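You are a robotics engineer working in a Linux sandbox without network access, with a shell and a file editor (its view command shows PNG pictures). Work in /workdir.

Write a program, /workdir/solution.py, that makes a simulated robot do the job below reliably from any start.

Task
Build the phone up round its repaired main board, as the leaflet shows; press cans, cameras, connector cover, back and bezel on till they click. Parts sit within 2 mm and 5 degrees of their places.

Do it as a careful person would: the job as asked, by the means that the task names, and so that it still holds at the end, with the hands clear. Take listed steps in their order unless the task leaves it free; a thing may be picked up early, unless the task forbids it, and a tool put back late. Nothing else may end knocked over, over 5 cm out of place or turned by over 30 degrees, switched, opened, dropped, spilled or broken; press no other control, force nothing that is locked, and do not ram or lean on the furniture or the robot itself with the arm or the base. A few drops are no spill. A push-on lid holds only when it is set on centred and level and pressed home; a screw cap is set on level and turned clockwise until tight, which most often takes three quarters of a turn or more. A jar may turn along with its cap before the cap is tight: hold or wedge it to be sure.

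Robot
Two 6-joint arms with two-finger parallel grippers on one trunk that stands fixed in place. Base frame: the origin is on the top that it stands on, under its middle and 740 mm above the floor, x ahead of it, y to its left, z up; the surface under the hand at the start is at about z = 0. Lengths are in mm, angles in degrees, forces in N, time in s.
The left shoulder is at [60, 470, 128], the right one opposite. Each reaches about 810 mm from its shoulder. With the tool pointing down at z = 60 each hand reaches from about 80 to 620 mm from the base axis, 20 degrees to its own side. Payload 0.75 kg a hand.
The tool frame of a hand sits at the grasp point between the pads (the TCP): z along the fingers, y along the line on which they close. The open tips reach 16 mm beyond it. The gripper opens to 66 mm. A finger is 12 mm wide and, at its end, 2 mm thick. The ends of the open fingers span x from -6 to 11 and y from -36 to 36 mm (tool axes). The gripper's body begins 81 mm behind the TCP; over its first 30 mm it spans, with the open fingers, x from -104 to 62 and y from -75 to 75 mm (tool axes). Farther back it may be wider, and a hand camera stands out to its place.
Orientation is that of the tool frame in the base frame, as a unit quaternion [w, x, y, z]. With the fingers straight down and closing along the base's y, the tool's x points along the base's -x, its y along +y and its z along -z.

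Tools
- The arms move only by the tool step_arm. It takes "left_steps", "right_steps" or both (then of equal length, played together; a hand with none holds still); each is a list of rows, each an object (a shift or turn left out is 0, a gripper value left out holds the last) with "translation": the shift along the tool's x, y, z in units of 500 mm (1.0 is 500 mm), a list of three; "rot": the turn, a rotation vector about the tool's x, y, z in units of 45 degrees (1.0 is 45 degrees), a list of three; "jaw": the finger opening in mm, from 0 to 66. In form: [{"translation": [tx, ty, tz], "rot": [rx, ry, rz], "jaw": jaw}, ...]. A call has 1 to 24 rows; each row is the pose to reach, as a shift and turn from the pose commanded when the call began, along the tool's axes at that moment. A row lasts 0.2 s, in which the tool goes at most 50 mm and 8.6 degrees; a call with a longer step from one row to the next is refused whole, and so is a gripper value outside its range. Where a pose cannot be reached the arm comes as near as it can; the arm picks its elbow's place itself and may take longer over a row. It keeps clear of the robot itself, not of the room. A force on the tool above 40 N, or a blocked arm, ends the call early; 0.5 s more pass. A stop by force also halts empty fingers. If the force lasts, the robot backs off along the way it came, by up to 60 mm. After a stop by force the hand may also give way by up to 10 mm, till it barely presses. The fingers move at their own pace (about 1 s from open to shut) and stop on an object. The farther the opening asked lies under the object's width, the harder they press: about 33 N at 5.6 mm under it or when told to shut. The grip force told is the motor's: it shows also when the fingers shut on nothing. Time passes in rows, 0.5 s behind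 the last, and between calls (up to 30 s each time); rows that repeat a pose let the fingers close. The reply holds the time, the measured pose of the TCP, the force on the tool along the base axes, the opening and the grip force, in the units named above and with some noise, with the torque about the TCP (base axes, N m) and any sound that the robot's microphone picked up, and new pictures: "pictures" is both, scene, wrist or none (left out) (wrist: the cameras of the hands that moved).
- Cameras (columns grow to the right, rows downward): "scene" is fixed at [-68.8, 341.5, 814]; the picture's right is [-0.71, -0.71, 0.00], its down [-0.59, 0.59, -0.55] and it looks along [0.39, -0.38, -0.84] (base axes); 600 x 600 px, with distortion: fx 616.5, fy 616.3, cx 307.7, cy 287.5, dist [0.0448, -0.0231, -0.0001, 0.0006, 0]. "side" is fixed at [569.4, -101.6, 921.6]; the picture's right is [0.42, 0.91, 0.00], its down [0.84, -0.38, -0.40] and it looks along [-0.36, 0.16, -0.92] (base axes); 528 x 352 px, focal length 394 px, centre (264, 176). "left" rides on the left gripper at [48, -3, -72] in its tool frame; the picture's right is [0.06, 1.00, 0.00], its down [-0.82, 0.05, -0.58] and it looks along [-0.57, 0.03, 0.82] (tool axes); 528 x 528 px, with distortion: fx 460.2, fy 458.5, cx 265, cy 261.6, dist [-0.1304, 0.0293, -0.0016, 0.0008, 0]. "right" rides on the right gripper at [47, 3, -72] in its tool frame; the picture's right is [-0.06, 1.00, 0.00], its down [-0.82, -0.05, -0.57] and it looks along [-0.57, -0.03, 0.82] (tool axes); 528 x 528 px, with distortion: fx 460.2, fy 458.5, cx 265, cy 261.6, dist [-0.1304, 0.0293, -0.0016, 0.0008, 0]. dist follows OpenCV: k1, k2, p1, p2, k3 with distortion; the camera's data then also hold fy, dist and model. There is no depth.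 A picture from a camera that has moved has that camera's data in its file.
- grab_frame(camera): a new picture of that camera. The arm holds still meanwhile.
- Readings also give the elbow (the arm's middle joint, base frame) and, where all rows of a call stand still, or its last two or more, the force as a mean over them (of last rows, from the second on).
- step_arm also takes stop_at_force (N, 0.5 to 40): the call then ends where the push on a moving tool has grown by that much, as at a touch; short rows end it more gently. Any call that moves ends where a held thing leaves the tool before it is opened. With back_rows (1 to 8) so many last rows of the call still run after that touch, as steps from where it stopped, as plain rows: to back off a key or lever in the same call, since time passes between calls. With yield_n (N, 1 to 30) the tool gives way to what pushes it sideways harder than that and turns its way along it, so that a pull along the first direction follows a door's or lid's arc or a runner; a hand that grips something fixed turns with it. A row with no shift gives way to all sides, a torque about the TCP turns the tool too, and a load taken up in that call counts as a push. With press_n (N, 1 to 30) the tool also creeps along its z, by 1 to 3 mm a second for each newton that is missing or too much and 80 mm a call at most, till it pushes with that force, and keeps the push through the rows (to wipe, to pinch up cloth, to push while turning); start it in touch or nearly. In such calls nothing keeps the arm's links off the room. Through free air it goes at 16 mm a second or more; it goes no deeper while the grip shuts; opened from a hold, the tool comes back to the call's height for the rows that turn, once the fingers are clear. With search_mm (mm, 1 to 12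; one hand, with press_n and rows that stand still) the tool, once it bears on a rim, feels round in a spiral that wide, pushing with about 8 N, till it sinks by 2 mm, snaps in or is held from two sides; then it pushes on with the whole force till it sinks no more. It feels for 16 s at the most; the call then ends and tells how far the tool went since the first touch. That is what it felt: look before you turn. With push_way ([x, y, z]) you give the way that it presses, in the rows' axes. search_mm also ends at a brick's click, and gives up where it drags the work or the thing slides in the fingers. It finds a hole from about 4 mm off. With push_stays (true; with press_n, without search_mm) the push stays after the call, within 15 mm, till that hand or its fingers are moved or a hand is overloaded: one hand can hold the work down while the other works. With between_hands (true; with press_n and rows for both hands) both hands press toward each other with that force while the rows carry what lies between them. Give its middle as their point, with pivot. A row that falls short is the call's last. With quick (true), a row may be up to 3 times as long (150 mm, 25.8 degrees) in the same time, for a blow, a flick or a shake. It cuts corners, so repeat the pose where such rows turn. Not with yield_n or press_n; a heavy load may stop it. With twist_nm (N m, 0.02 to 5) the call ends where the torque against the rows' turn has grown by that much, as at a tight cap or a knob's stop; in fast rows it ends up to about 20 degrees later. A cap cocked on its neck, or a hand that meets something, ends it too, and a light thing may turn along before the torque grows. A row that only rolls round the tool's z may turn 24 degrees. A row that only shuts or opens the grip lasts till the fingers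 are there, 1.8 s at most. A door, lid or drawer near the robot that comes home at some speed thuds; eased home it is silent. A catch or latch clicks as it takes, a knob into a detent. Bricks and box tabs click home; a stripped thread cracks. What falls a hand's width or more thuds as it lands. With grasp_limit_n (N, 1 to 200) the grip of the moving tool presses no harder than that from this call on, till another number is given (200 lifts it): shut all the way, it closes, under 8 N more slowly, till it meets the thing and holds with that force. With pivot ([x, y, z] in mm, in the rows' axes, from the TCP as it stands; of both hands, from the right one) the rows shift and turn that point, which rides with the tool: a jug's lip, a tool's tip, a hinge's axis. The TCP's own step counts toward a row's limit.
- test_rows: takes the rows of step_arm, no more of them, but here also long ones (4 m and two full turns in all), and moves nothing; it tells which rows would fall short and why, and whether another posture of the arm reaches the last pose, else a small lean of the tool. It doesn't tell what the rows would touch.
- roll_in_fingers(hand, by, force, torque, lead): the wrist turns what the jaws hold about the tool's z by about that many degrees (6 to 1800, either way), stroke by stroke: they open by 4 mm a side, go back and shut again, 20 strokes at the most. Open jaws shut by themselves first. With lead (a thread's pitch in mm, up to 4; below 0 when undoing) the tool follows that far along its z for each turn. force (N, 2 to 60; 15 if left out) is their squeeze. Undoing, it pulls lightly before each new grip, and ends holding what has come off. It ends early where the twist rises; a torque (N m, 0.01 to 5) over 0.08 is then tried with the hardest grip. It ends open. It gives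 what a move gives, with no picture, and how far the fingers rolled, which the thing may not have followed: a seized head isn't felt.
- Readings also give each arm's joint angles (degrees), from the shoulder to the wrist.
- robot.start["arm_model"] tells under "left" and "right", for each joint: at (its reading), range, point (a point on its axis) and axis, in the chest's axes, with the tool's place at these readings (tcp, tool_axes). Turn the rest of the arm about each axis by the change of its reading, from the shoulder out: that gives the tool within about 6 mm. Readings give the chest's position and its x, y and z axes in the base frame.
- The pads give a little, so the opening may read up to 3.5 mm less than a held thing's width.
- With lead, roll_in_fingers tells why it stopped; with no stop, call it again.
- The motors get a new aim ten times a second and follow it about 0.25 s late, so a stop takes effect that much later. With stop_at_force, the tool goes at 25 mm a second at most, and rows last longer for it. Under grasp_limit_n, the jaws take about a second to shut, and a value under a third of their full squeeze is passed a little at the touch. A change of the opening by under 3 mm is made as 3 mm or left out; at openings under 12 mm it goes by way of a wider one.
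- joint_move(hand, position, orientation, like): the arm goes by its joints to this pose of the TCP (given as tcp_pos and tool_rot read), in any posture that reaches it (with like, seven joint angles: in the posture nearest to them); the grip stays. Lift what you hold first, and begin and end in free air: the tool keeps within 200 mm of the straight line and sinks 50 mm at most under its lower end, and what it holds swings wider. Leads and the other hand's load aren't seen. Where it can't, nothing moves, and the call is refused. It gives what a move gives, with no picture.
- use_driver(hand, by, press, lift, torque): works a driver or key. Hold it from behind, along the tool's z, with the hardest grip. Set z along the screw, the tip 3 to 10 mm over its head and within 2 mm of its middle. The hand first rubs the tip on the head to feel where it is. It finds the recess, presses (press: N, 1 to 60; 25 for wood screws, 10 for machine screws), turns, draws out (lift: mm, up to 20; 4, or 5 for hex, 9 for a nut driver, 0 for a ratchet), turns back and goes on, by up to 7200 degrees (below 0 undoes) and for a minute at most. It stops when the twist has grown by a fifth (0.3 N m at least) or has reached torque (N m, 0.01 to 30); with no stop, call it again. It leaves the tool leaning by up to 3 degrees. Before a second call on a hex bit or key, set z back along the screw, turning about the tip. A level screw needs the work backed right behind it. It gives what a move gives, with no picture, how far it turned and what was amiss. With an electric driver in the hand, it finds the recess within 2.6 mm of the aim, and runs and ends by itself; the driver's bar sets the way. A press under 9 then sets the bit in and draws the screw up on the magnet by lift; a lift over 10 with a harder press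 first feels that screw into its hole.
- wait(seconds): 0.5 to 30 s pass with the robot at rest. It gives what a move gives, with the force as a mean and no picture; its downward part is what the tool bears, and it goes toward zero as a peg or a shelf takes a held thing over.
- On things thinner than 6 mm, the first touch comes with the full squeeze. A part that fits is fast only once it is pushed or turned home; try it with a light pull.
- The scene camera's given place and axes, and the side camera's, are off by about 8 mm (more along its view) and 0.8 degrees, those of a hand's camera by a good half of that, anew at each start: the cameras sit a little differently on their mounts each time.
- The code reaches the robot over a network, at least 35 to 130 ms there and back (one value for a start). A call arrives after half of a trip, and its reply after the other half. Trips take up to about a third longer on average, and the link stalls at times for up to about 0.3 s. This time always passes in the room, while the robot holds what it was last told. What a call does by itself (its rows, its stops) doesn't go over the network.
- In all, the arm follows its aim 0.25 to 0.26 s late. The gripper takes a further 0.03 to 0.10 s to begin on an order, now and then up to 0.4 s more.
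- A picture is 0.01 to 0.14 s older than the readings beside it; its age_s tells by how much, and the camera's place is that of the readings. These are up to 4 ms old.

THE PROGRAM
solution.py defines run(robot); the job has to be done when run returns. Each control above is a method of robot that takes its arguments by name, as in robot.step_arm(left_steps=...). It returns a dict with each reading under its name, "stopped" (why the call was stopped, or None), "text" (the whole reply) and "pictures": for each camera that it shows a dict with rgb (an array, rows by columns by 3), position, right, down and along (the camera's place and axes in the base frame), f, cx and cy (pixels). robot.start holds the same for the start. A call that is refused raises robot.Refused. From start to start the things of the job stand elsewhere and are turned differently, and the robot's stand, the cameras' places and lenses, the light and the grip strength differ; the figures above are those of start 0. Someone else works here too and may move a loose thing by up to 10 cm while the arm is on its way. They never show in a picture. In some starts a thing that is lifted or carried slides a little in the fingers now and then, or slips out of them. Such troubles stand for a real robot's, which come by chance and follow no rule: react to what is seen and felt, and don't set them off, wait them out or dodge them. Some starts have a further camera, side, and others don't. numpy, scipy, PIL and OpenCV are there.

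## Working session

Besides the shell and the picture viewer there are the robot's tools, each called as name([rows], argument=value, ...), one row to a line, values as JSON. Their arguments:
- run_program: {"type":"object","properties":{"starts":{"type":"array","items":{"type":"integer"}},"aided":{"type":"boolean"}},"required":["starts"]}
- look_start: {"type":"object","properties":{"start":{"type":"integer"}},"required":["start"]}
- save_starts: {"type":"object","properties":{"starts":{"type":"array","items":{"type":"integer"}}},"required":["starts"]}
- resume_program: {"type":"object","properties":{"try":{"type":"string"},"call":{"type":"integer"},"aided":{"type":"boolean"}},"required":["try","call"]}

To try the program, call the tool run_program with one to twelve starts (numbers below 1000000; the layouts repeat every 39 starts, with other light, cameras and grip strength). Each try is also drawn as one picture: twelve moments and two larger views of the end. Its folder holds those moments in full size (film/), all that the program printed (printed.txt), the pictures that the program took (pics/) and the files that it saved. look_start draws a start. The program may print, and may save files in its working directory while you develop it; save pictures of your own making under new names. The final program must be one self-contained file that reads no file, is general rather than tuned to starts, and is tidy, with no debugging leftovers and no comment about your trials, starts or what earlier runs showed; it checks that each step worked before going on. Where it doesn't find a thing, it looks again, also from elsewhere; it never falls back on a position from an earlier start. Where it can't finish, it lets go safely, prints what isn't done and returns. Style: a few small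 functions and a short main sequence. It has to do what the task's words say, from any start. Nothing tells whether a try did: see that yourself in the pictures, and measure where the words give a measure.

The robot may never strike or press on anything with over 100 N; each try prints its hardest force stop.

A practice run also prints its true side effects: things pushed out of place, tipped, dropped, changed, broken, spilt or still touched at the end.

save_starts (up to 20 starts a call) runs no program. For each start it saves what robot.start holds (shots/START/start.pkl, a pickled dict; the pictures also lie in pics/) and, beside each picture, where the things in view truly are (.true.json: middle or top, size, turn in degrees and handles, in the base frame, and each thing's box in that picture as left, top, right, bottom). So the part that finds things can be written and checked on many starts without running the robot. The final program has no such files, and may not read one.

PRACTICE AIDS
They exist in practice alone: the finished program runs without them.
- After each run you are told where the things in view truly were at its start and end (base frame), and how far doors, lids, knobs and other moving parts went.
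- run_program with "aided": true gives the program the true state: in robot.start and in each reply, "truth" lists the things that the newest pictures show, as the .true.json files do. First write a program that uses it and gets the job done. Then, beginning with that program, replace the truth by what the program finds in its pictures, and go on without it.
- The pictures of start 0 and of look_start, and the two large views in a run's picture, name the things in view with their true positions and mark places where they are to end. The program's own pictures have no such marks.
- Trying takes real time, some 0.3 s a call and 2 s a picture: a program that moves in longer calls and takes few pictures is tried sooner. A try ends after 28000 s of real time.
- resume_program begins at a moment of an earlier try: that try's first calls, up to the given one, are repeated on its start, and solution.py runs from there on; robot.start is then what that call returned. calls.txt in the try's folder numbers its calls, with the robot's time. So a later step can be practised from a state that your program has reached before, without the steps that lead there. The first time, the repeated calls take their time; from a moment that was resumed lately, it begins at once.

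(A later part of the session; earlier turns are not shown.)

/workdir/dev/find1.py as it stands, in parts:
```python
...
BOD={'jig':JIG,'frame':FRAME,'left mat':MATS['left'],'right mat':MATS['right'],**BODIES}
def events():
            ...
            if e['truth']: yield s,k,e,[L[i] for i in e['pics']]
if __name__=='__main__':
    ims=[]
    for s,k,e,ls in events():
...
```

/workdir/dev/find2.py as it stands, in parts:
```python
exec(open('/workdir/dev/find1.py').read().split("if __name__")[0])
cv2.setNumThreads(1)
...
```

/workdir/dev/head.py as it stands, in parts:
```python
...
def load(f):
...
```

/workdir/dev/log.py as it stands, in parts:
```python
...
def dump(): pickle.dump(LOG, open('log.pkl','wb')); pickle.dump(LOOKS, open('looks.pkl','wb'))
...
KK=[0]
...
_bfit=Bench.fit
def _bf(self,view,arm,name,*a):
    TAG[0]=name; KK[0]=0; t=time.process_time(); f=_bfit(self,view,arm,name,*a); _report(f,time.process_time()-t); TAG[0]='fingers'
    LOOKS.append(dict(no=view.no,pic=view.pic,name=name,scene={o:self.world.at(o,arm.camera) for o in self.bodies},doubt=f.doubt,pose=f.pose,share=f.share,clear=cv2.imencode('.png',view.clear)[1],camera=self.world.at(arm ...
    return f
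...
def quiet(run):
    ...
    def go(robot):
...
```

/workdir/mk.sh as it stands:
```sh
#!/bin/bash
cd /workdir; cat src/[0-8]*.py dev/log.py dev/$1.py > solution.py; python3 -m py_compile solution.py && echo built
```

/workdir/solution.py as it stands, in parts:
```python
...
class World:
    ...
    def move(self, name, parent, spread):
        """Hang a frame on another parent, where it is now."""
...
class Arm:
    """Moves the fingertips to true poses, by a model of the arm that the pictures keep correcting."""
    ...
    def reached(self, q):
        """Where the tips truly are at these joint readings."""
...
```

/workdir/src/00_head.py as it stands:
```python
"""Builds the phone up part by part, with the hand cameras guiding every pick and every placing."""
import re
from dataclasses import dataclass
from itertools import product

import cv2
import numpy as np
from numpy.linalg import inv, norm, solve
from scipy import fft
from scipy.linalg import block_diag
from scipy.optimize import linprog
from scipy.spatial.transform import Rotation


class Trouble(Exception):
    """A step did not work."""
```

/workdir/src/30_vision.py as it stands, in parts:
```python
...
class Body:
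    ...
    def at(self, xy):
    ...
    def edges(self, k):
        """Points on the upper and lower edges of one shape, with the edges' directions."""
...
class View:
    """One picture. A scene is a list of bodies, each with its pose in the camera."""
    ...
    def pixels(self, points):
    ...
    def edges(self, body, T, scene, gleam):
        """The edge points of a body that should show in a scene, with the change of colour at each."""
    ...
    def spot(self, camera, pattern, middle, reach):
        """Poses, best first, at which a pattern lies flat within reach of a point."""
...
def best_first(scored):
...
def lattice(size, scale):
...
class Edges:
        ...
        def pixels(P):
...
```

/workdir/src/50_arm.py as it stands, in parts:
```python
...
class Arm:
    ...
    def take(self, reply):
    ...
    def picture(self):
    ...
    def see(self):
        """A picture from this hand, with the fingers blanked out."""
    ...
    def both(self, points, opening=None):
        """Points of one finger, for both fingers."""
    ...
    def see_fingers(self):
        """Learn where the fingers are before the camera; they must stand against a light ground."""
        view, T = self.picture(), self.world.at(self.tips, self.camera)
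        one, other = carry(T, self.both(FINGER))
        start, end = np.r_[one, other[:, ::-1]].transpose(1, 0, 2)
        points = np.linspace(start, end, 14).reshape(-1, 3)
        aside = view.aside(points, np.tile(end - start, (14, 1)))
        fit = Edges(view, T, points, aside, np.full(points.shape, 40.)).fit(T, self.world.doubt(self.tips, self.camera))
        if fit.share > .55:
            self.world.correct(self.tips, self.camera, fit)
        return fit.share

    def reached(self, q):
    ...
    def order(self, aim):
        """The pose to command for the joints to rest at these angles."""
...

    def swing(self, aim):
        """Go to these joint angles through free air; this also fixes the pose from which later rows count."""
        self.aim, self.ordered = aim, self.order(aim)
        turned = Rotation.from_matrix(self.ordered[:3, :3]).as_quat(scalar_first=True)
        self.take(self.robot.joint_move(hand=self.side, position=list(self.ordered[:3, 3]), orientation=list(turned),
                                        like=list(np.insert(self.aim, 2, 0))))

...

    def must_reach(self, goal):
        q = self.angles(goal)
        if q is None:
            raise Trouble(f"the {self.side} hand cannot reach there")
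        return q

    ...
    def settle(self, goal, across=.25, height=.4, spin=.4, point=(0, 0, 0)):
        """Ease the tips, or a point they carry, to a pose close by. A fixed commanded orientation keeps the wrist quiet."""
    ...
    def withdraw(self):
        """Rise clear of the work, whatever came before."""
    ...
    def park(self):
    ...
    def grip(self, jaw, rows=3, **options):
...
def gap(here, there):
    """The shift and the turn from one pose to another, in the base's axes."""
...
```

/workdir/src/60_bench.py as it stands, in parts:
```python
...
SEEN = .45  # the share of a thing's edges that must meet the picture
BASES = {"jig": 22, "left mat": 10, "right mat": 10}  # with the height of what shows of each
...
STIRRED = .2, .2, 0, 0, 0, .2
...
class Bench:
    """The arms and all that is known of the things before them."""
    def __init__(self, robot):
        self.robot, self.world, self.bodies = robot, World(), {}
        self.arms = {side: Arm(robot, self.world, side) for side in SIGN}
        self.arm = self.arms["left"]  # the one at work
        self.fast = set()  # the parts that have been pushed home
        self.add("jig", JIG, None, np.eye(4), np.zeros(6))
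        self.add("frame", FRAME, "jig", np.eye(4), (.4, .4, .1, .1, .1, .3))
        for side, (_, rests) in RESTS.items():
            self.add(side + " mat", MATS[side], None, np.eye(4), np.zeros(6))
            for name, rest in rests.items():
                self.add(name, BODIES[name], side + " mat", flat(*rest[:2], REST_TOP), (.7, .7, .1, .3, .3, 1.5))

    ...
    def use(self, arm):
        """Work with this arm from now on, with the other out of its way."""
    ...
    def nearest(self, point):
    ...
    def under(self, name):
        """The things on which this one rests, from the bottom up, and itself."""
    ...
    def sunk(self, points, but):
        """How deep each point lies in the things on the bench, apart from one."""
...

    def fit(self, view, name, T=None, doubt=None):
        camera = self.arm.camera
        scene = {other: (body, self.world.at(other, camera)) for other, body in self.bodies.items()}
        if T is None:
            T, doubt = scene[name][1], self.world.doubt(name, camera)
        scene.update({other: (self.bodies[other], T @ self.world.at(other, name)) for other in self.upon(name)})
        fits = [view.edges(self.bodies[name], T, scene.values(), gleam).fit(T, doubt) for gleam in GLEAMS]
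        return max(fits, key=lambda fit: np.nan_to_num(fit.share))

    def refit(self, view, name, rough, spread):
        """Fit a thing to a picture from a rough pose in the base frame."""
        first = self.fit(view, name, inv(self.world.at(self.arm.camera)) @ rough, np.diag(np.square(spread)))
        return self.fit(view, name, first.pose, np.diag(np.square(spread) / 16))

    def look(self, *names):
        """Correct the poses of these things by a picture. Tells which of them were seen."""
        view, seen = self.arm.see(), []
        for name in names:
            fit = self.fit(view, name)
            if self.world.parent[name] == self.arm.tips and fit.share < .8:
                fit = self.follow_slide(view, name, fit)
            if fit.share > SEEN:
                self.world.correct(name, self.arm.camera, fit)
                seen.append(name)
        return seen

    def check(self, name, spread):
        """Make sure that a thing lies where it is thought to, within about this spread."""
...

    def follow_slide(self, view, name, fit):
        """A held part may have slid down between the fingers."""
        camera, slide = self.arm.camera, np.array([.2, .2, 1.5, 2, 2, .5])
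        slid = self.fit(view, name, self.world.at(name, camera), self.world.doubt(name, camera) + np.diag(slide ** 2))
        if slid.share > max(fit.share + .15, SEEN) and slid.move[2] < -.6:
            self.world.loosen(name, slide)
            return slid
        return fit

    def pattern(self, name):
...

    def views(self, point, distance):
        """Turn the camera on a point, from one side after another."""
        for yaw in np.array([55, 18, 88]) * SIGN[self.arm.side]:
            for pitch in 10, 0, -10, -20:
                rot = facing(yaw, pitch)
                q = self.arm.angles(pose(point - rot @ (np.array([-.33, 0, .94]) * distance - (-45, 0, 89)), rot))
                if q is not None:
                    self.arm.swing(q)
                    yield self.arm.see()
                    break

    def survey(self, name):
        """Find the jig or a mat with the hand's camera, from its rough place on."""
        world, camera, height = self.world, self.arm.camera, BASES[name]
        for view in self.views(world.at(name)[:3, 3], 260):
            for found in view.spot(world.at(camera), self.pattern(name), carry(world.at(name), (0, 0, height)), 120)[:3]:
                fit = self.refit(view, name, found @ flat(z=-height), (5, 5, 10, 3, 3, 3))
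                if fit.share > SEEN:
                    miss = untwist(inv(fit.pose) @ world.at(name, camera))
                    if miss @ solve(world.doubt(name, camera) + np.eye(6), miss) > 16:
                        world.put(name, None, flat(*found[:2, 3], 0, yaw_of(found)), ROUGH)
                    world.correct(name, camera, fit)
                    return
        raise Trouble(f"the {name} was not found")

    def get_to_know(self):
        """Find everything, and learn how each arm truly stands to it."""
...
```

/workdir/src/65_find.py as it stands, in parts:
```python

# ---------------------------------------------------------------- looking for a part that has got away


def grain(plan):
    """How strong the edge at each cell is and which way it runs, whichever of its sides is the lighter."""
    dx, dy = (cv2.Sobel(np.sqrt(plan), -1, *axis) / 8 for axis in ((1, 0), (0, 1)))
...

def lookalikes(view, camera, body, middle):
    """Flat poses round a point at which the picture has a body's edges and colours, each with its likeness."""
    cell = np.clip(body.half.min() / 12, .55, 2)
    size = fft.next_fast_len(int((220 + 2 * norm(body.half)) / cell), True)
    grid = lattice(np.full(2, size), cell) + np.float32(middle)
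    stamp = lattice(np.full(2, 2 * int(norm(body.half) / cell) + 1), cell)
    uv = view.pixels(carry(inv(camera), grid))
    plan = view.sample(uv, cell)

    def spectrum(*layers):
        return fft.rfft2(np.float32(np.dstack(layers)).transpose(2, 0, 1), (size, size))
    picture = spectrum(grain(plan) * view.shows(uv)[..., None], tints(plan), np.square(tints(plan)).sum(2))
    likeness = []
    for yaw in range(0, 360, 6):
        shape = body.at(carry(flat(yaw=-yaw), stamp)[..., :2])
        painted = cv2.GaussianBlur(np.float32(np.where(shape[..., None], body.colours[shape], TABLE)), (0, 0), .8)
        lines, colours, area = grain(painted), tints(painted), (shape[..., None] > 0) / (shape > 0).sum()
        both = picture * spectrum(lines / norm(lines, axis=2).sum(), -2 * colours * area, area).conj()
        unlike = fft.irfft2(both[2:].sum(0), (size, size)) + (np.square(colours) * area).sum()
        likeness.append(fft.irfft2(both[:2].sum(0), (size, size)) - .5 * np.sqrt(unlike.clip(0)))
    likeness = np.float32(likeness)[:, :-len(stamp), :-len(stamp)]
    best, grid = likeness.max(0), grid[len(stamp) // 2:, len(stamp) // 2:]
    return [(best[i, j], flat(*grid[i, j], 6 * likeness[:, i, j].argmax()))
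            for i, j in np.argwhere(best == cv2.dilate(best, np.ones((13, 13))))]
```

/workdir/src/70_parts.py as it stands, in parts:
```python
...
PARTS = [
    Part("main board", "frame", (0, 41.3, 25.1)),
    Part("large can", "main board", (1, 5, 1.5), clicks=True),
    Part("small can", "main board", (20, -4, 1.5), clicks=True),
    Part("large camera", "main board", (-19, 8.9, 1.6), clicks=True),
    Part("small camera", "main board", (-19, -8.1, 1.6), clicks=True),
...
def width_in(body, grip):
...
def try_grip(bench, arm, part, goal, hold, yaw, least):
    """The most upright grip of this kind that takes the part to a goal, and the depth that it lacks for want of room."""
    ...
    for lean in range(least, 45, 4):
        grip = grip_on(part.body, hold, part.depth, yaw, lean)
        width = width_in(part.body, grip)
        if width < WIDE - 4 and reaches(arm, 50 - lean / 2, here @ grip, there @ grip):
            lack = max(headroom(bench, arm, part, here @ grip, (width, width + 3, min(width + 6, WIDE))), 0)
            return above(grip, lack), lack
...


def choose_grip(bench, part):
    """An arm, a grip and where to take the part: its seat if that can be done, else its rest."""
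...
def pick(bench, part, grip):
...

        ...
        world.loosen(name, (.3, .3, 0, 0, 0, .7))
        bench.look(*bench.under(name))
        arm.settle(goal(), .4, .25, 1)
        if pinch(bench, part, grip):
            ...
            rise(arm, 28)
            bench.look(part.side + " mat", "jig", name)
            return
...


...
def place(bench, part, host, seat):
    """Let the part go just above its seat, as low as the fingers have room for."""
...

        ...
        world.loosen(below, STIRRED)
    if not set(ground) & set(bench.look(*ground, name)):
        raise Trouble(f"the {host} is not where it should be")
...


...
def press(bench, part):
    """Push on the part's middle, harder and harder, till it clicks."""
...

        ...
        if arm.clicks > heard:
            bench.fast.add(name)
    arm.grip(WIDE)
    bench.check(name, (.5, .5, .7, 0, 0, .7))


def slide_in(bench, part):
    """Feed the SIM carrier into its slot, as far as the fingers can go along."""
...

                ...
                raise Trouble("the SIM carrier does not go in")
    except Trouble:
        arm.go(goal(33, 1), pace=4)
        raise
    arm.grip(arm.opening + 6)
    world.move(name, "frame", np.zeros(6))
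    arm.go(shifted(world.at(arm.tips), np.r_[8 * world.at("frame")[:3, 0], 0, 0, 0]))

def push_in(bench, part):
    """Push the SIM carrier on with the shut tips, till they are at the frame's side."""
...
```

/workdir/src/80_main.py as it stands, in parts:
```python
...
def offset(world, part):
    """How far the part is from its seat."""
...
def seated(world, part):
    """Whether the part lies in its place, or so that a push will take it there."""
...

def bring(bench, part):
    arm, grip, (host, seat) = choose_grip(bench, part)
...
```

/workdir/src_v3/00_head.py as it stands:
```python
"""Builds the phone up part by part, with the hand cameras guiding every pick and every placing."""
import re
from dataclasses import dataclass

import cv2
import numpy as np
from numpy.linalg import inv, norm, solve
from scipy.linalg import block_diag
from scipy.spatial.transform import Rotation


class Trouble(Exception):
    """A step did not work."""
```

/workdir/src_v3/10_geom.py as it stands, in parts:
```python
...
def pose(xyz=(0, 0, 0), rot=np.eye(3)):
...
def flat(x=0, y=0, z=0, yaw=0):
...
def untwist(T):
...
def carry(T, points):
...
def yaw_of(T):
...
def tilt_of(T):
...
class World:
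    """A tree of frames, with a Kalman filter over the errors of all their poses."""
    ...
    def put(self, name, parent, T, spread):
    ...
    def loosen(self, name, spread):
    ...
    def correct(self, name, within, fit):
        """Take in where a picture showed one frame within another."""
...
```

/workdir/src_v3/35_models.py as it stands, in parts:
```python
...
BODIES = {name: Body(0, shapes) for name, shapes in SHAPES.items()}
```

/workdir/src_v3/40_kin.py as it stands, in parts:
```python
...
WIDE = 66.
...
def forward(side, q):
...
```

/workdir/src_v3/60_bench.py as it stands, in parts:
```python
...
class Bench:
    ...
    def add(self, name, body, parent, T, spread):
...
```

```bash
cd /workdir && cat >> src/65_find.py <<'EOF'


def resting(bench, name, T):
    """The pose in which a part, at this place and turn, lies on what is under it."""
    body, level = BODIES[name], flat(*T[:2, 3], 0, yaw_of(T))
    foot = lattice((15, 15), 1 / 7).reshape(-1, 3) * (*body.half - 1.7, 0)
    foot = foot[body.at(foot[:, :2]) > 0]
    a, b, z = linprog((0, 0, 1), -(foot + (0, 0, 1)), -bench.sunk(carry(level, foot), name),
                      bounds=[(-.8, .8), (-.8, .8), (0, None)]).x
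    return level @ pose((0, 0, z), Rotation.align_vectors([(-a, -b, 1)], [(0, 0, 1)])[0].as_matrix())


def sightings(bench, view, name, middle):
    """Poses, best first, at which a picture may show a part lying round a point."""
    body, camera = BODIES[name], bench.world.at(bench.arm.camera)
    finds = [find for height in (8, 28) for find in lookalikes(view, camera, body, (*middle[:2], height))]
    scored = []
    for likeness, T in sorted(finds, key=lambda find: -find[0])[:8]:
        ray = (T - camera)[:3, 3]
        for _ in range(3):
            T = flat(*ray * (resting(bench, name, T)[2, 3] + body.tops[1] - T[2, 3]) / ray[2]) @ T
        T = resting(bench, name, T)
        fit = bench.refit(view, name, T, lying(T))
        scored.append((np.nan_to_num(fit.share) + likeness, (camera @ fit.pose, fit, likeness, T)))
    return best_first(scored)


def lying(T):
    """How unsure the pose of a fallen part is; a slanting one is less sure."""
    slant = min(tilt_of(T), 10)
    return 1.5 + slant / 5, 1.5 + slant / 5, .5 + slant / 5, 2 + slant / 2, 2 + slant / 2, 5
EOF
cat > dev/find3.py <<'EOF'
exec(open('/workdir/dev/find1.py').read().split("if __name__")[0])
cv2.setNumThreads(1)
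from types import SimpleNamespace as NS
def centre_of(l):
    c=l['camera']; ray=c[:3,2]; return c[:3,3]+ray*(8-c[2,3])/ray[2]
def fake(l):
    b=Bench.__new__(Bench); b.world=World(); b.bodies={}; b.world.put('cam',None,l['camera'],np.zeros(6)); b.arm=NS(camera='cam',tips='tips')
    for o,T in l['scene'].items(): b.add(o,BOD[o],None,l['camera']@T,np.zeros(6))
    return b
if __name__=='__main__':
  half=int(sys.argv[1]); R={}
  for n,(s,k,e,ls) in enumerate(events()):
    if n%2!=half: continue
    for i,l in enumerate(ls[:2]):
        v=View(load(l['file'])); b=fake(l)
        R[s,k,i]=[(P,np.nan_to_num(f.share),like,T) for P,f,like,T in sightings(b,v,e['name'],centre_of(l))]
    pickle.dump(R,open(f'dev/sight{half}.pkl','wb'))
EOF
cat > dev/find4.py <<'EOF'
exec(open('/workdir/dev/find3.py').read().split("if __name__=='__main__':\n  half")[0])
R={}
for h in (0,1): R.update(pickle.load(open(f'dev/sight{h}.pkl','rb')))
for s,k,e,ls in events():
    t=e['truth']; out=[]
    for i,l in enumerate(ls[:2]):
        if (s,k,i) not in R: continue
        v=View(load(l['file'])); cam=l['camera']; true=np.array(t['centre'],float); uvt=v.pixels(carry(inv(cam),true))
        if not (20<uvt[0]<508 and 20<uvt[1]<508): out.append('--'); continue
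        C=R[s,k,i]; rank=[j for j,c in enumerate(C) if norm(c[0][:2,3]-true[:2])<12]; F=[c for j,c in enumerate(C) if j not in rank]
        f='/%.2f %.2f'%F[0][1:3] if F else ''
        if rank:
            c=C[rank[0]]; out.append('r%d %.2f %.2f z%.0f t%.0f%s'%(rank[0],c[1],c[2],c[0][2,3]+BOD[e['name']].tops.max()/2,tilt_of(c[0]),f))
        else: out.append('MISS'+f)
    print(s,k,e['name'][:9],'z%d t%d'%(t['centre'][2],t.get('tilt',0)),'|',' | '.join(out).replace('0.','.'))
EOF
time (OMP_NUM_THREADS=1 timeout 560 python3 dev/find3.py 0 & OMP_NUM_THREADS=1 timeout 560 python3 dev/find3.py 1; wait); python3 dev/find4.py
```

```text
2 0 main boar z13 t16 | r0 .90 .21 z13 t15/.36 -.03 | --
2 1 large can z9 t180 | r4 .48 .42 z9 t0/.58 .48 | r3 .44 .47 z9 t0/.56 .49
2 2 small can z1 t0 | r0 .85 .55 z1 t0/.63 .38 | r0 .90 .33 z1 t0/.63 .39
2 3 large cam z2 t0 | r0 .83 .56 z2 t0/.40 .44 | r0 .75 .53 z2 t0/.34 .44
2 4 small cam z7 t0 | r0 .91 .62 z7 t0/.57 .29 | r0 .94 .61 z7 t1/.51 -.01
2 5 coin moto z27 t0 | r0 .92 .76 z27 t0/.40 .10 | r0 .89 .78 z27 t0/.39 .15
2 6 earpiece z10 t0 | r0 .96 .53 z10 t0/.54 .23 | r0 .93 .50 z10 t0/.55 .23
2 7 charging  z7 t0 | -- | r0 .94 .42 z7 t1/.44 .15
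2 8 loudspeak z8 t0 | r0 .97 .67 z7 t0/.56 .41 | r0 .98 .68 z7 t0/.44 .27
2 9 battery z5 t6 | r0 .98 .55 z7 t8/.66 .30 | r0 .73 .35 z7 t6/.66 .30
2 10 coil plat z13 t0 | r0 .95 .67 z13 t0/.36 -.10 | r0 .97 .63 z13 t0/.13 -.07
2 11 SIM carri z2 t0 | r0 .85 .46 z1 t0/.49 .04 | r0 .80 .45 z1 t0/.50 .04
2 12 back z11 t10 | r0 .75 .23 z11 t10/.31 -.09 | r0 .93 .42 z10 t9/.28 -.08
2 13 bezel z1 t0 | r0 .94 .66 z1 t1/.39 .19 | r0 .96 .63 z1 t1/.42 .18
4 0 main boar z14 t19 | r0 .91 .21 z13 t19/.27 .07 | r0 .89 .17 z13 t19/.31 -.06
4 1 large can z6 t26 | r0 .98 .57 z5 t26/.41 .59 | --
4 2 small can z26 t0 | r0 .96 .65 z26 t0/.49 .42 | r0 .96 .66 z27 t1/.46 .39
4 3 large cam z10 t0 | r0 .91 .66 z10 t0/.60 .36 | r0 .97 .60 z10 t1/.35 .44
4 4 small cam z7 t0 | r0 .90 .57 z7 t1/.52 .19 | r0 .91 .63 z7 t0/.42 .07
4 5 connector z6 t0 | r0 .70 .70 z6 t26/.44 -.06 | r0 .79 .70 z6 t0/.56 -.12
4 6 coin moto z27 t180 | MISS/.70 .28 | r2 .51 .04 z27 t0/.48 .23
4 7 earpiece z7 t0 | r0 .94 .53 z7 t0/.55 .27 | r0 .96 .53 z7 t0/.51 .32
4 8 charging  z5 t12 | r0 .82 .34 z2 t0/.49 .20 | r0 .77 .37 z2 t0/.54 .17
4 9 loudspeak z5 t15 | r0 .88 .55 z8 t17/.39 .31 | r0 .65 .25 z7 t16/.47 .22
4 10 battery z19 t39 | r0 .89 .47 z22 t37/.57 .33 | r0 .91 .45 z20 t38/.69 .28
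4 11 coil plat z13 t15 | r0 .77 .14 z12 t10/.45 -.06 | r0 .63 .63 z12 t10/.30 -.05
4 12 SIM carri z7 t26 | r0 .83 .57 z7 t26/.67 .14 | r0 .82 .48 z6 t25/.66 .12
4 13 back z35 t5 | r0 .66 .40 z32 t2/.37 .18 | r0 .65 .31 z32 t2/.28 .08
4 14 bezel z6 t0 | r0 .94 .74 z6 t0/.43 .19 | r0 .95 .76 z6 t0/.44 .18
6 0 main boar z13 t10 | r0 .88 .27 z13 t10/.30 -.05 | r0 .85 .23 z12 t10/.35 -.06
6 1 large can z1 t0 | -- | r0 .92 .43 z1 t0/.51 .25
6 2 small can z6 t180 | r0 .87 .46 z6 t0/.90 .30 | r1 .72 .44 z6 t0/.78 .39
6 3 large cam z7 t0 | r0 .90 .55 z7 t0/.51 .30 | r0 .99 .56 z7 t0/.54 .34
6 4 small cam z2 t0 | r0 .79 .51 z2 t0/.44 .07 | r0 .90 .54 z2 t1/.50 .21
6 5 connector z6 t0 | r0 .64 .63 z7 t26/.38 -.04 | r0 .69 .63 z7 t27/.52 .00
6 6 coin moto z10 t0 | r0 .98 .60 z10 t0/.42 .11 | r0 .98 .61 z10 t0/.89 .15
6 7 earpiece z7 t0 | r0 .98 .47 z7 t0/.71 .23 | r0 .96 .53 z7 t0/.49 .25
6 8 charging  z1 t174 | MISS/.51 .17 | MISS/.51 .16
6 9 loudspeak z5 t174 | MISS/.48 .30 | MISS/.46 .32
6 10 battery z6 t7 | r0 .91 .41 z7 t7/.65 .32 | r0 .95 .55 z7 t7/.50 .19
6 11 SIM carri z2 t0 | r0 .80 .52 z1 t0/.57 .09 | r0 .88 .52 z1 t0/.51 .10
6 12 back z33 t0 | r0 .87 .25 z33 t1/.34 .13 | r0 .90 .25 z32 t0/.51 .22
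6 13 bezel z6 t0 | r0 .90 .63 z6 t0/.39 .22 | r0 .92 .68 z6 t0/.46 .16
8 0 main boar z8 t10 | r0 .91 .14 z7 t11/.27 .14 | r0 .90 .28 z7 t11/.26 .13
8 1 large can z6 t0 | r0 .97 .38 z6 t0/.49 .40 | r0 .97 .43 z6 t0/.73 .31
8 2 small can z1 t0 | r0 .97 .62 z1 t0/.69 .51 | r0 .87 .65 z1 t0/.74 .56
8 3 large cam z7 t0 | r0 .88 .60 z7 t0/.65 .24 | r0 .99 .62 z7 t0/.57 .32
8 4 small cam z7 t180 | r4 .33 .13 z7 t0/.51 .08 | r5 .27 .16 z7 t0/.52 .27
8 5 connector z4 t0 | r0 .83 .24 z3 t0/.63 -.06 | r0 .87 .60 z3 t1/.36 -.07
8 6 coin moto z7 t0 | r0 .94 .65 z7 t0/.44 .12 | --
8 7 earpiece z2 t0 | r0 .94 .71 z2 t0/.54 .27 | r0 .91 .67 z2 t0/.60 .26
8 8 charging  z10 t10 | r0 .68 .33 z9 t11/.57 .23 | r0 .73 .35 z5 t26/.67 .25
8 9 loudspeak z8 t0 | r0 .96 .74 z8 t0/.53 .26 | r0 .97 .73 z8 t0/.53 .31
8 10 battery z8 t11 | r0 .91 .56 z10 t9/.65 .33 | r0 .95 .55 z10 t13/.77 .37
8 11 coil plat z6 t1 | r0 .86 .55 z5 t1/.52 -.09 | r0 .69 .56 z5 t1/.31 -.02
8 12 SIM carri z7 t1 | r0 .87 .59 z7 t0/.62 .10 | r0 .86 .61 z7 t1/.59 .06
8 13 back z17 t21 | r0 .68 .37 z17 t20/.45 .02 | --
8 14 bezel z4 t14 | r0 .86 .58 z4 t13/.44 .21 | r0 .86 .58 z4 t13/.45 .21
11 0 main boar z9 t3 | r0 .66 .10 z9 t3/.18 .13 | --
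11 1 large can z6 t0 | r0 .98 .46 z6 t0/.73 .40 | r0 .99 .47 z6 t0/.71 .33
11 2 small can z26 t180 | r0 .67 .55 z27 t0/.46 .46 | r0 .74 .58 z27 t0/.73 .47
11 3 large cam z7 t0 | r0 .87 .61 z7 t0/.60 .45 | r0 .93 .60 z7 t0/.52 .41
11 4 small cam z2 t0 | r0 .88 .51 z2 t0/.53 .17 | r0 .91 .54 z2 t1/.43 .27
11 5 connector z6 t0 | r0 .64 .65 z6 t0/.55 .10 | r0 .71 .71 z6 t0/.53 .06
11 6 coin moto z2 t0 | r0 .96 .69 z2 t0/.75 .13 | r0 .95 .71 z2 t0/.59 .24
11 7 earpiece z9 t4 | r0 .79 .63 z10 t24/.68 .28 | r0 .89 .58 z10 t27/.59 .28
11 8 charging  z10 t4 | -- | r0 .79 .39 z10 t6/.48 .24
11 9 loudspeak z9 t8 | r0 .92 .68 z7 t1/.47 .43 | r0 .96 .63 z8 t0/.47 .31
11 10 battery z16 t31 | r0 .93 .40 z17 t31/.59 .38 | r0 .93 .43 z17 t31/.53 .32
11 11 coil plat z18 t27 | -- | r0 .60 .17 z15 t25/.44 -.05
11 12 SIM carri z10 t17 | MISS/.69 .53 | MISS/.57 .47
11 13 back z11 t9 | r0 .92 .17 z10 t9/.33 -.14 | r0 .89 .33 z10 t8/.27 -.05
11 14 bezel z14 t180 | MISS/.50 .24 | MISS/.51 .28
1 0 battery z7 t10 | r0 .91 .35 z7 t10/.70 .35 | r0 .96 .50 z7 t9/.73 .16
14 0 battery z9 t14 | -- | --
real	5m5.818s
user	9m40.900s
sys	0m13.578s
```

```bash
cd /workdir && cat > dev/find5.py <<'EOF'
exec(open('/workdir/dev/find3.py').read().split("if __name__=='__main__':\n  half")[0])
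R={}
for h in (0,1): R.update(pickle.load(open(f'dev/sight{h}.pkl','rb')))
import collections
D=collections.defaultdict(list); Y=collections.defaultdict(list)
for s,k,e,ls in events():
    t=e['truth']
    if t.get('tilt',0)>90: continue
    Y[e['name']].append(int(t['yaw']))
    for i,l in enumerate(ls[:2]):
        C=R[s,k,i]
        if norm(C[0][0][:2,3]-t['centre'][:2])<12: D[e['name']].append(int(round((yaw_of(C[0][0])-t['yaw']+180)%360-180)))
for n in D: print(n,D[n],'true yaw',Y[n])
EOF
python3 dev/find5.py
```

```text
main board [0, -1, 0, 0, 1, 1, -1, -1, 1, 1] true yaw [-76, -80, -86, -91, -95]
small can [-179, 1, 180, -180, -2, 178] true yaw [-79, -89, -8]
large camera [86, 85, 89, 91, 87, 85, 93, 2, 94, 93] true yaw [-82, -88, -85, -74, -94]
small camera [89, 90, 2, -89, -86, 91, -3, 179] true yaw [-71, -79, -85, -95]
coin motor [135, 135, 88, 88, 73, 95, 95] true yaw [-135, -88, -73, -95]
earpiece [-180, 180, 1, 1, 1, 0, 179, 179, 179, -1] true yaw [-85, -79, -83, -82, -97]
charging board [0, 3, 1, 1, -4, 1] true yaw [-72, -81, -123, -98]
loudspeaker [180, 180, -179, 1, 0, 0, 1, -179] true yaw [-75, -78, -76, 174]
battery [-1, 0, -1, -1, -1, -1, 0, 1, -1, -1, 1, 1] true yaw [-100, -90, -67, -100, -90, -102, -59]
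coil plate [179, 179, 90, 91, 180, 180, -91] true yaw [-104, -93, -109, -74]
SIM carrier [-1, -1, -1, -1, -1, -1, 0, 0] true yaw [-96, -85, -81, -104, -94]
back [0, -1, -2, -1, -1, -1, 1, 1, -1, -1] true yaw [-104, -90, -89, -92, -78]
bezel [-1, -1, 0, 0, -2, -1, 1, 0] true yaw [-117, -88, -80, -137]
large can [0, -179, -180, -1, 179, 1, -179] true yaw [-73, -98, -71, -97]
connector cover [-178, 0, 180, -180, 0, 0, 1, -179] true yaw [-70, -84, 134, -98]
```

```bash
cd /workdir && python3 - <<'EOF'
s=open('src/65_find.py').read()
a=s.index('def sightings')
s=s[:a]+'''def lying(T):
    """The spread of a fallen part's pose; a slanting one is less sure."""
    slant = min(tilt_of(T), 10)
    return 1.5 + slant / 5, 1.5 + slant / 5, .5 + slant / 5, 2 + slant / 2, 2 + slant / 2, 5


def sightings(bench, name, middle, last):
    """Poses, best first, at which the newest picture may show a part lying round a point."""
    body, camera, scored = BODIES[name], bench.world.at(bench.arm.camera), []
    finds = [find for height in (8, 28) for find in lookalikes(bench.view, camera, body, (*middle[:2], height), last)]
    for likeness, T in sorted(finds, key=lambda find: -find[0])[:8]:
        ray = (T - camera)[:3, 3]
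        for _ in range(3):
            T = flat(*ray * (resting(bench, name, T)[2, 3] + body.tops[1] - T[2, 3]) / ray[2]) @ T
        T = resting(bench, name, T)
        fit = bench.refit(bench.view, name, T, lying(T))
        if fit.share > .58:
            scored.append((fit.share + likeness, camera @ fit.pose))
    return best_first(scored)


def confirm(bench, name, T):
    """Whether closer looks from two sides bear out that a part lies at this pose; if so, it is noted there."""
    world, shares = bench.world, []
    ground = min(("frame", "left mat", "right mat"), key=lambda other: norm((world.at(other) - T)[:2, 3]))
    world.put(name, ground, inv(world.at(ground)) @ T, lying(T))
    for _ in bench.vantages(T[:3, 3], 135 + BODIES[name].half.max()):
        shares.append(bench.look(*bench.under(name)).get(name, 0))
    return sum(share > .58 for share in shares) > 1


def find(bench, part):
    """Look for a part where it was last known, then round there, then all over the bench."""
    world, last = bench.world, bench.world.at(part.name)
    fell = world.parent[part.name] == bench.arm.tips
    bench.use(bench.nearest(last[:3, 3]))
    if not fell and confirm(bench, part.name, last):
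        return
    for T in last, *(world.at(base) for base in sorted(BASES, key=lambda base: norm(world.at(base) - last))):
        bench.use(bench.nearest(T[:3, 3]))
        for _ in bench.vantages((*T[:2, 3], 8), 210):
            bench.look(*BASES)
            if any(confirm(bench, part.name, seen) for seen in sightings(bench, part.name, T[:3, 3], last)[:2]):
                return
    world.put(part.name, None, last, np.zeros(6))
    raise Trouble(f"the {part.name} was not found")
'''
s=s.replace('''def lookalikes(view, camera, body, middle):
    """Flat poses round a point at which the picture has a body's edges and colours, each with its likeness."""''','''def lookalikes(view, camera, body, middle, last):
    """Flat poses round a point at which the picture has a body's edges and colours, each with its likeness.

    Of turns that look alike, the one nearest to its last pose wins."""''')
s=s.replace('''        likeness.append(fft.irfft2(both[:2].sum(0), (size, size)) - .5 * np.sqrt(unlike.clip(0)))
''','''        likeness.append(fft.irfft2(both[:2].sum(0), (size, size)) - .5 * np.sqrt(unlike.clip(0))
                        + .05 * np.cos(np.radians(yaw - yaw_of(last))))
''')
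open('src/65_find.py','w').write(s)

s=open('src/60_bench.py').read()
s=s.replace('''        """Correct the poses of these things by a picture. Tells which of them were seen."""
        view, seen = self.arm.see(), []
        for name in names:
            fit = self.fit(view, name)
            if self.world.parent[name] == self.arm.tips and fit.share < .8:
                fit = self.follow_slide(view, name, fit)
            if fit.share > SEEN:
                self.world.correct(name, self.arm.camera, fit)
                seen.append(name)
''','''        """Correct the poses of these things by a new picture. Tells which of them were seen, and how well."""
        self.view, seen = self.arm.see(), {}
        for name in names:
            fit = self.fit(name)
            if self.world.parent[name] == self.arm.tips and fit.share < .8:
                fit = self.follow_slide(name, fit)
            if fit.share > SEEN:
                self.world.correct(name, self.arm.camera, fit)
                seen[name] = fit.share
''')
s=s.replace("def fit(self, view, name, T=None, doubt=None):","def fit(self, name, T=None, doubt=None):\n        \"\"\"Fit a thing to the newest picture, by default from where it is thought to be.\"\"\"")
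s=s.replace("fits = [view.edges(","fits = [self.view.edges(")
s=s.replace("def refit(self, view, name,","def refit(self, name,").replace("Fit a thing to a picture from","Fit a thing from").replace("self.fit(view, name","self.fit(name").replace("def follow_slide(self, view, name","def follow_slide(self, name").replace("self.refit(view, name","self.refit(name")
s=s.replace("def views(self, point, distance):","def vantages(self, point, distance):").replace("                    yield self.arm.see()\n","                    yield\n")
s=s.replace('''        for view in self.views(world.at(name)[:3, 3], 260):
            for found in view.spot(world.at(camera), self.pattern(name), carry(world.at(name), (0, 0, height)), 120)[:3]:
''','''        for _ in self.vantages(world.at(name)[:3, 3], 260):
            self.view, middle = self.arm.see(), carry(world.at(name), (0, 0, height))
            for found in self.view.spot(world.at(camera), self.pattern(name), middle, 120)[:3]:
''')
s=s.replace('''        self.arm = self.arms["left"]  # the one at work
''','''        self.arm, self.view = self.arms["left"], None  # the one at work, and its newest picture
''')
open('src/60_bench.py','w').write(s)
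s=open('src/65_find.py').read().replace("bench.refit(bench.view, name","bench.refit(name"); open('src/65_find.py','w').write(s)

s=open('src/50_arm.py').read()
a=s.index('    def swing'); b=s.index('    def must_reach')
s=s[:a]+'''    def arrive(self, aim, reply):
        self.take(reply)
        self.aim = self.q if reply["stopped"] else aim
        self.ordered = self.order(self.aim)
        if reply["stopped"]:
            raise Trouble(reply["stopped"].split(";")[0])

    def swing(self, aim):
        """Go to these joint angles through free air; this also fixes the pose from which later rows count."""
        T = self.order(aim)
        self.arrive(aim, self.robot.joint_move(
            hand=self.side, position=list(T[:3, 3]), like=list(np.insert(aim, 2, 0)),
            orientation=list(Rotation.from_matrix(T[:3, :3]).as_quat(scalar_first=True))))

    def play(self, stations, pace=20, **options):
        """Aim the joints at each set of angles in turn, in rows of at most pace mm."""
        path = []
        for start, end in zip([self.aim] + stations, stations):
            way = gap(forward(self.side, start), forward(self.side, end))
            path += list(np.linspace(start, end, int(max(norm(way[:3]) / pace, norm(way[3:]) / 7)) + 2)[1:])
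        for aims in (path[k:k + 24] for k in range(0, len(path), 24)):
            steps = [untwist(inv(self.ordered) @ self.order(q)) for q in aims]
            rows = [{"translation": list(v[:3] / 500), "rot": list(v[3:] / 45), "jaw": float(self.jaw)} for v in steps]
            self.arrive(aims[-1], self.robot.step_arm(**{self.side + "_steps": rows}, **options))

'''+s[b:]
s=s.replace('''            self.world.correct(self.tips, self.camera, fit)
        return fit.share
''','''            self.world.correct(self.tips, self.camera, fit)
''')
open('src/50_arm.py','w').write(s)

s=open('src/70_parts.py').read()
s=s.replace('''    width = width_in(part.body, grip)

    def goal(height=0):''','''    ground, width = bench.under(name), width_in(part.body, grip)

    def goal(height=0):''')
s=s.replace('''        bench.look(*bench.under(name))
        arm.settle(goal(), .4, .25, 1)''','''        bench.look(*ground)
        arm.settle(goal(), .4, .25, 1)''')
s=s.replace('''bench.look(part.side + " mat", "jig", name)''','bench.look(*ground)')
s=s.replace("if not set(ground) & set(bench.look(*ground, name)):","if not bench.look(*ground, name).keys() & ground:")
s=s.replace('''            bench.fast.add(name)
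    arm.grip(WIDE)
    bench.check(name, (.5, .5, .7, 0, 0, .7))
''','''            bench.fast.add(name)
            world.put(name, *part.home, STIRRED)
    arm.grip(WIDE)
    if name not in bench.fast:
        bench.check(name, (.7, .7, .5, 1.5, 1.5, 1.5))
''')
open('src/70_parts.py','w').write(s)

s=open('src/80_main.py').read()
a=s.index('def bring')
s=s[:a]+'''def done(bench, part):
    return part.name in bench.fast if part.clicks or part.slides else seated(bench.world, part)


def advance(bench, part):
    """Take the next step that the part's place calls for."""
    if not seated(bench.world, part):
        arm, grip, (host, seat) = choose_grip(bench, part)
        bench.use(arm)
        pick(bench, part, grip)
        if part.slides and host == part.host:
            slide_in(bench, part)
        else:
            place(bench, part, host, seat)
    elif part.slides:
        bench.use(bench.arms[part.side])
        push_in(bench, part)
    else:
        bench.use(bench.nearest(bench.world.at(part.name)[:3, 3]))
        press(bench, part)


def free_hand(bench, part):
    """Get clear of the work, and lay down the part if the hand still has it."""
    world, arm = bench.world, bench.arm
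    taken = world.parent[part.name] == arm.tips
    if taken:
        world.loosen(part.name, (.5, .5, 1, 3, 3, 2))
    elif arm.opening > 3:
        arm.grip(arm.opening + 4)
    arm.withdraw()
    if taken and arm.opening > 3:
        host, seat = part.rest if arm.side == part.side else part.home
        bench.survey(bench.under(host)[0])
        place(bench, part, host, seat)
    arm.grip(WIDE)


def recover(bench, part):
    """After trouble, free the hand and see anew where things are."""
    world = bench.world
    if world.parent[part.name] == bench.arm.tips:
        bench.last = world.at(part.name)
    free_hand(bench, part)
'''
open('src/80_main.py','w').write(s)
EOF
```

```text
(no output)
```

```bash
cd /workdir && python3 - <<'EOF'
s=open('src/80_main.py').read()
a=s.index('def free_hand')
s=s[:a]+'''def free_hand(bench, part):
    """Get clear of the work, and lay the part down if the hand still has it."""
    world, arm, name = bench.world, bench.arm, part.name
    taken, last = world.parent[name] == arm.tips, world.at(name)
    if not taken and arm.opening > 3:
        arm.grip(arm.opening + 4)
    arm.withdraw()
    if taken and arm.opening < 3:
        world.put(name, None, last, np.zeros(6))
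    elif taken:
        host, seat = part.rest if arm.side == part.side else part.home
        world.loosen(name, (.5, .5, 1, 3, 3, 2))
        bench.survey(bench.under(host)[0])
        place(bench, part, host, seat)
    arm.grip(WIDE)


def recover(bench, part):
    """Free the hand and see anew where things are."""
    free_hand(bench, part)
    bench.survey("jig")
    bench.check("frame", (1, 1, .3, .3, .3, 1))
    if part.name not in bench.fast:
        bench.use(bench.arms[part.side])
        bench.survey(part.side + " mat")
        find(bench, part)


def install(bench, part):
    step = advance
    for _ in range(10):
        try:
            step(bench, part)
            if done(bench, part):
                return
            step = advance
        except (Trouble, bench.robot.Refused) as trouble:
            print(f"{part.name}: {trouble}")
            step = recover
    free_hand(bench, part)
    raise Hopeless(f"the {part.name} would not go in")


def run(robot):
    bench, todo = Bench(robot), list(PARTS)
    try:
        bench.get_to_know()
        while todo:
            install(bench, todo[0])
            todo.pop(0)
        print("The phone is built up.")
    except (Trouble, Hopeless, robot.Refused) as reason:
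        print(f"Not done, as {reason}:", ", ".join(part.name for part in todo))
    with suppress(Trouble, robot.Refused):
        bench.arm.park()
'''
open('src/80_main.py','w').write(s)

s=open('src/00_head.py').read()
s=s.replace("import re\n","import re\nfrom contextlib import suppress\n")
s=s.replace('''    """A step did not work."""
''','''    """A step did not work."""


class Hopeless(Exception):
    """Trying again will not help."""
''')
open('src/00_head.py','w').write(s)

s=open('src/65_find.py').read()
s=s.replace('''    world, shares = bench.world, []
''','''    world, votes = bench.world, 0
''').replace('''        shares.append(bench.look(*bench.under(name)).get(name, 0))
    return sum(share > .58 for share in shares) > 1
''','''        votes += 1 if bench.look(*bench.under(name)).get(name, 0) > SURE else -1
        if abs(votes) == 2:
            break
    return votes > 0
''').replace("if fit.share > .58:","if fit.share > SURE:").replace('''    fell = world.parent[part.name] == bench.arm.tips
''','').replace("if not fell and confirm(","if world.parent[part.name] and confirm(").replace('''    world.put(part.name, None, last, np.zeros(6))
    raise Trouble(''','''    raise Hopeless(''').replace('''got away

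''','''got away

SURE = .58  # the share of its edges that must meet the picture

''')
open('src/65_find.py','w').write(s)

s=open('src/70_parts.py').read()
s=s.replace('''    except Trouble:
        arm.go(goal(33, 1), pace=4)
        raise
''','''    except Trouble:
        if offset(world, part)[0] > 14:  # farther in, it can be let go and pushed on
            arm.go(goal(33, 1), pace=4)
            raise
''')
s=s.replace("    arm.grip(arm.opening + 6)\n    world.move(name, \"frame\"","    arm.grip(width_in(part.body, world.at(arm.tips, name)) + 6)\n    world.move(name, \"frame\"")
open('src/70_parts.py','w').write(s)

s=open('dev/log.py').read()
s=s.replace('''def _bf(self,view,arm,name,*a):
    TAG[0]=name; KK[0]=0; t=time.process_time(); f=_bfit(self,view,arm,name,*a);''','''def _bf(self,name,*a):
    view,arm=self.view,self.arm; TAG[0]=name; KK[0]=0; t=time.process_time(); f=_bfit(self,name,*a);''')
s=s.replace("LOOKS.append(dict(no=view.no,pic=view.pic,name=name,","LOOKS.append(dict(no=view.no,pic=view.pic,side=arm.side,name=name,")
s+='''
def now(b): return max(a.reply['clock'] for a in b.arms.values())
def _wrap(fn,after):
    f=globals()[fn]
    def g(b,*a,**k):
        print('== %s t=%.0f'%(fn,now(b)),getattr(a[0],'name',a[0]),b.arm.side)
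        r=f(b,*a,**k); after(b,r,*a); return r
    globals()[fn]=g
def _a_pick(b,r,part,grip): print('  ok held',part.name,b.arm.opening,untwist(b.world.at(b.arm.tips,part.name))[:3],'tilt %.0f'%(180-tilt_of(b.world.at(b.arm.tips))))
def _a_pinch(b,r,part,grip):
    if not r: print('regrip',part.name,b.arm.opening,gap(grip,b.world.at(b.arm.tips,part.name))[:3])
def _a_place(b,r,part,host,seat): print('  ok' if seated(b.world,part) else 'BAD','placed',part.name,'on',host,untwist(inv(seat)@b.world.at(part.name,host)))
def _a_press(b,r,part): print('  ok' if part.name in b.fast else 'BAD','pressed',part.name,b.arm.side,PUSH,offset(b.world,part))
def _a_push(b,r,part): print('  ok' if part.name in b.fast else 'BAD','pushed',offset(b.world,part))
def _a_choose(b,r,part):
    if abs(r[1][2,3]+5*-abs(r[1][2,0])-part.body.tops[1]+part.depth)>.3 or r[0].side!=part.side: print('grip',part.name,r[0].side,r[1][:3,3],'yaw %.0f lean %.0f'%(yaw_of(r[1]),180-tilt_of(r[1])),r[2][0])
def _a_confirm(b,r,name,T): print('confirm',name,r,T[:3,3].round(),'->',b.world.at(name)[:3,3].round(1),'tilt %.0f t=%.0f'%(tilt_of(b.world.at(name)),now(b)))
for _n,_f in dict(pick=_a_pick,pinch=_a_pinch,place=_a_place,press=_a_press,push_in=_a_push,choose_grip=_a_choose,confirm=_a_confirm,slide_in=lambda *a:0,recover=lambda *a:0).items(): _wrap(_n,_f)
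_push=Arm.push; PUSH=[0,0,0]
def _ps(self,q,force):
    at=self.reached(q); _push(self,q,force); print('  v push',force,gap(at,self.world.at(self.tips))[:3],self.reply[self.side+'_force'])
    if norm(force): PUSH[:]=int(norm(force)),int(q[2]),int(round(180-tilt_of(at)))
Arm.push=_ps
_fs=Bench.follow_slide
def _fs2(self,name,fit):
    r=_fs(self,name,fit)
    if r is not fit: print('  ok slid',name,r.move)
    return r
Bench.follow_slide=_fs2
'''
open('dev/log.py','w').write(s)
open('dev/e26.py','w').write("run=quiet(run)\n")
EOF
./mk.sh e26; python3 -m pyflakes solution.py 2>/dev/null | head
```

```text
built
```

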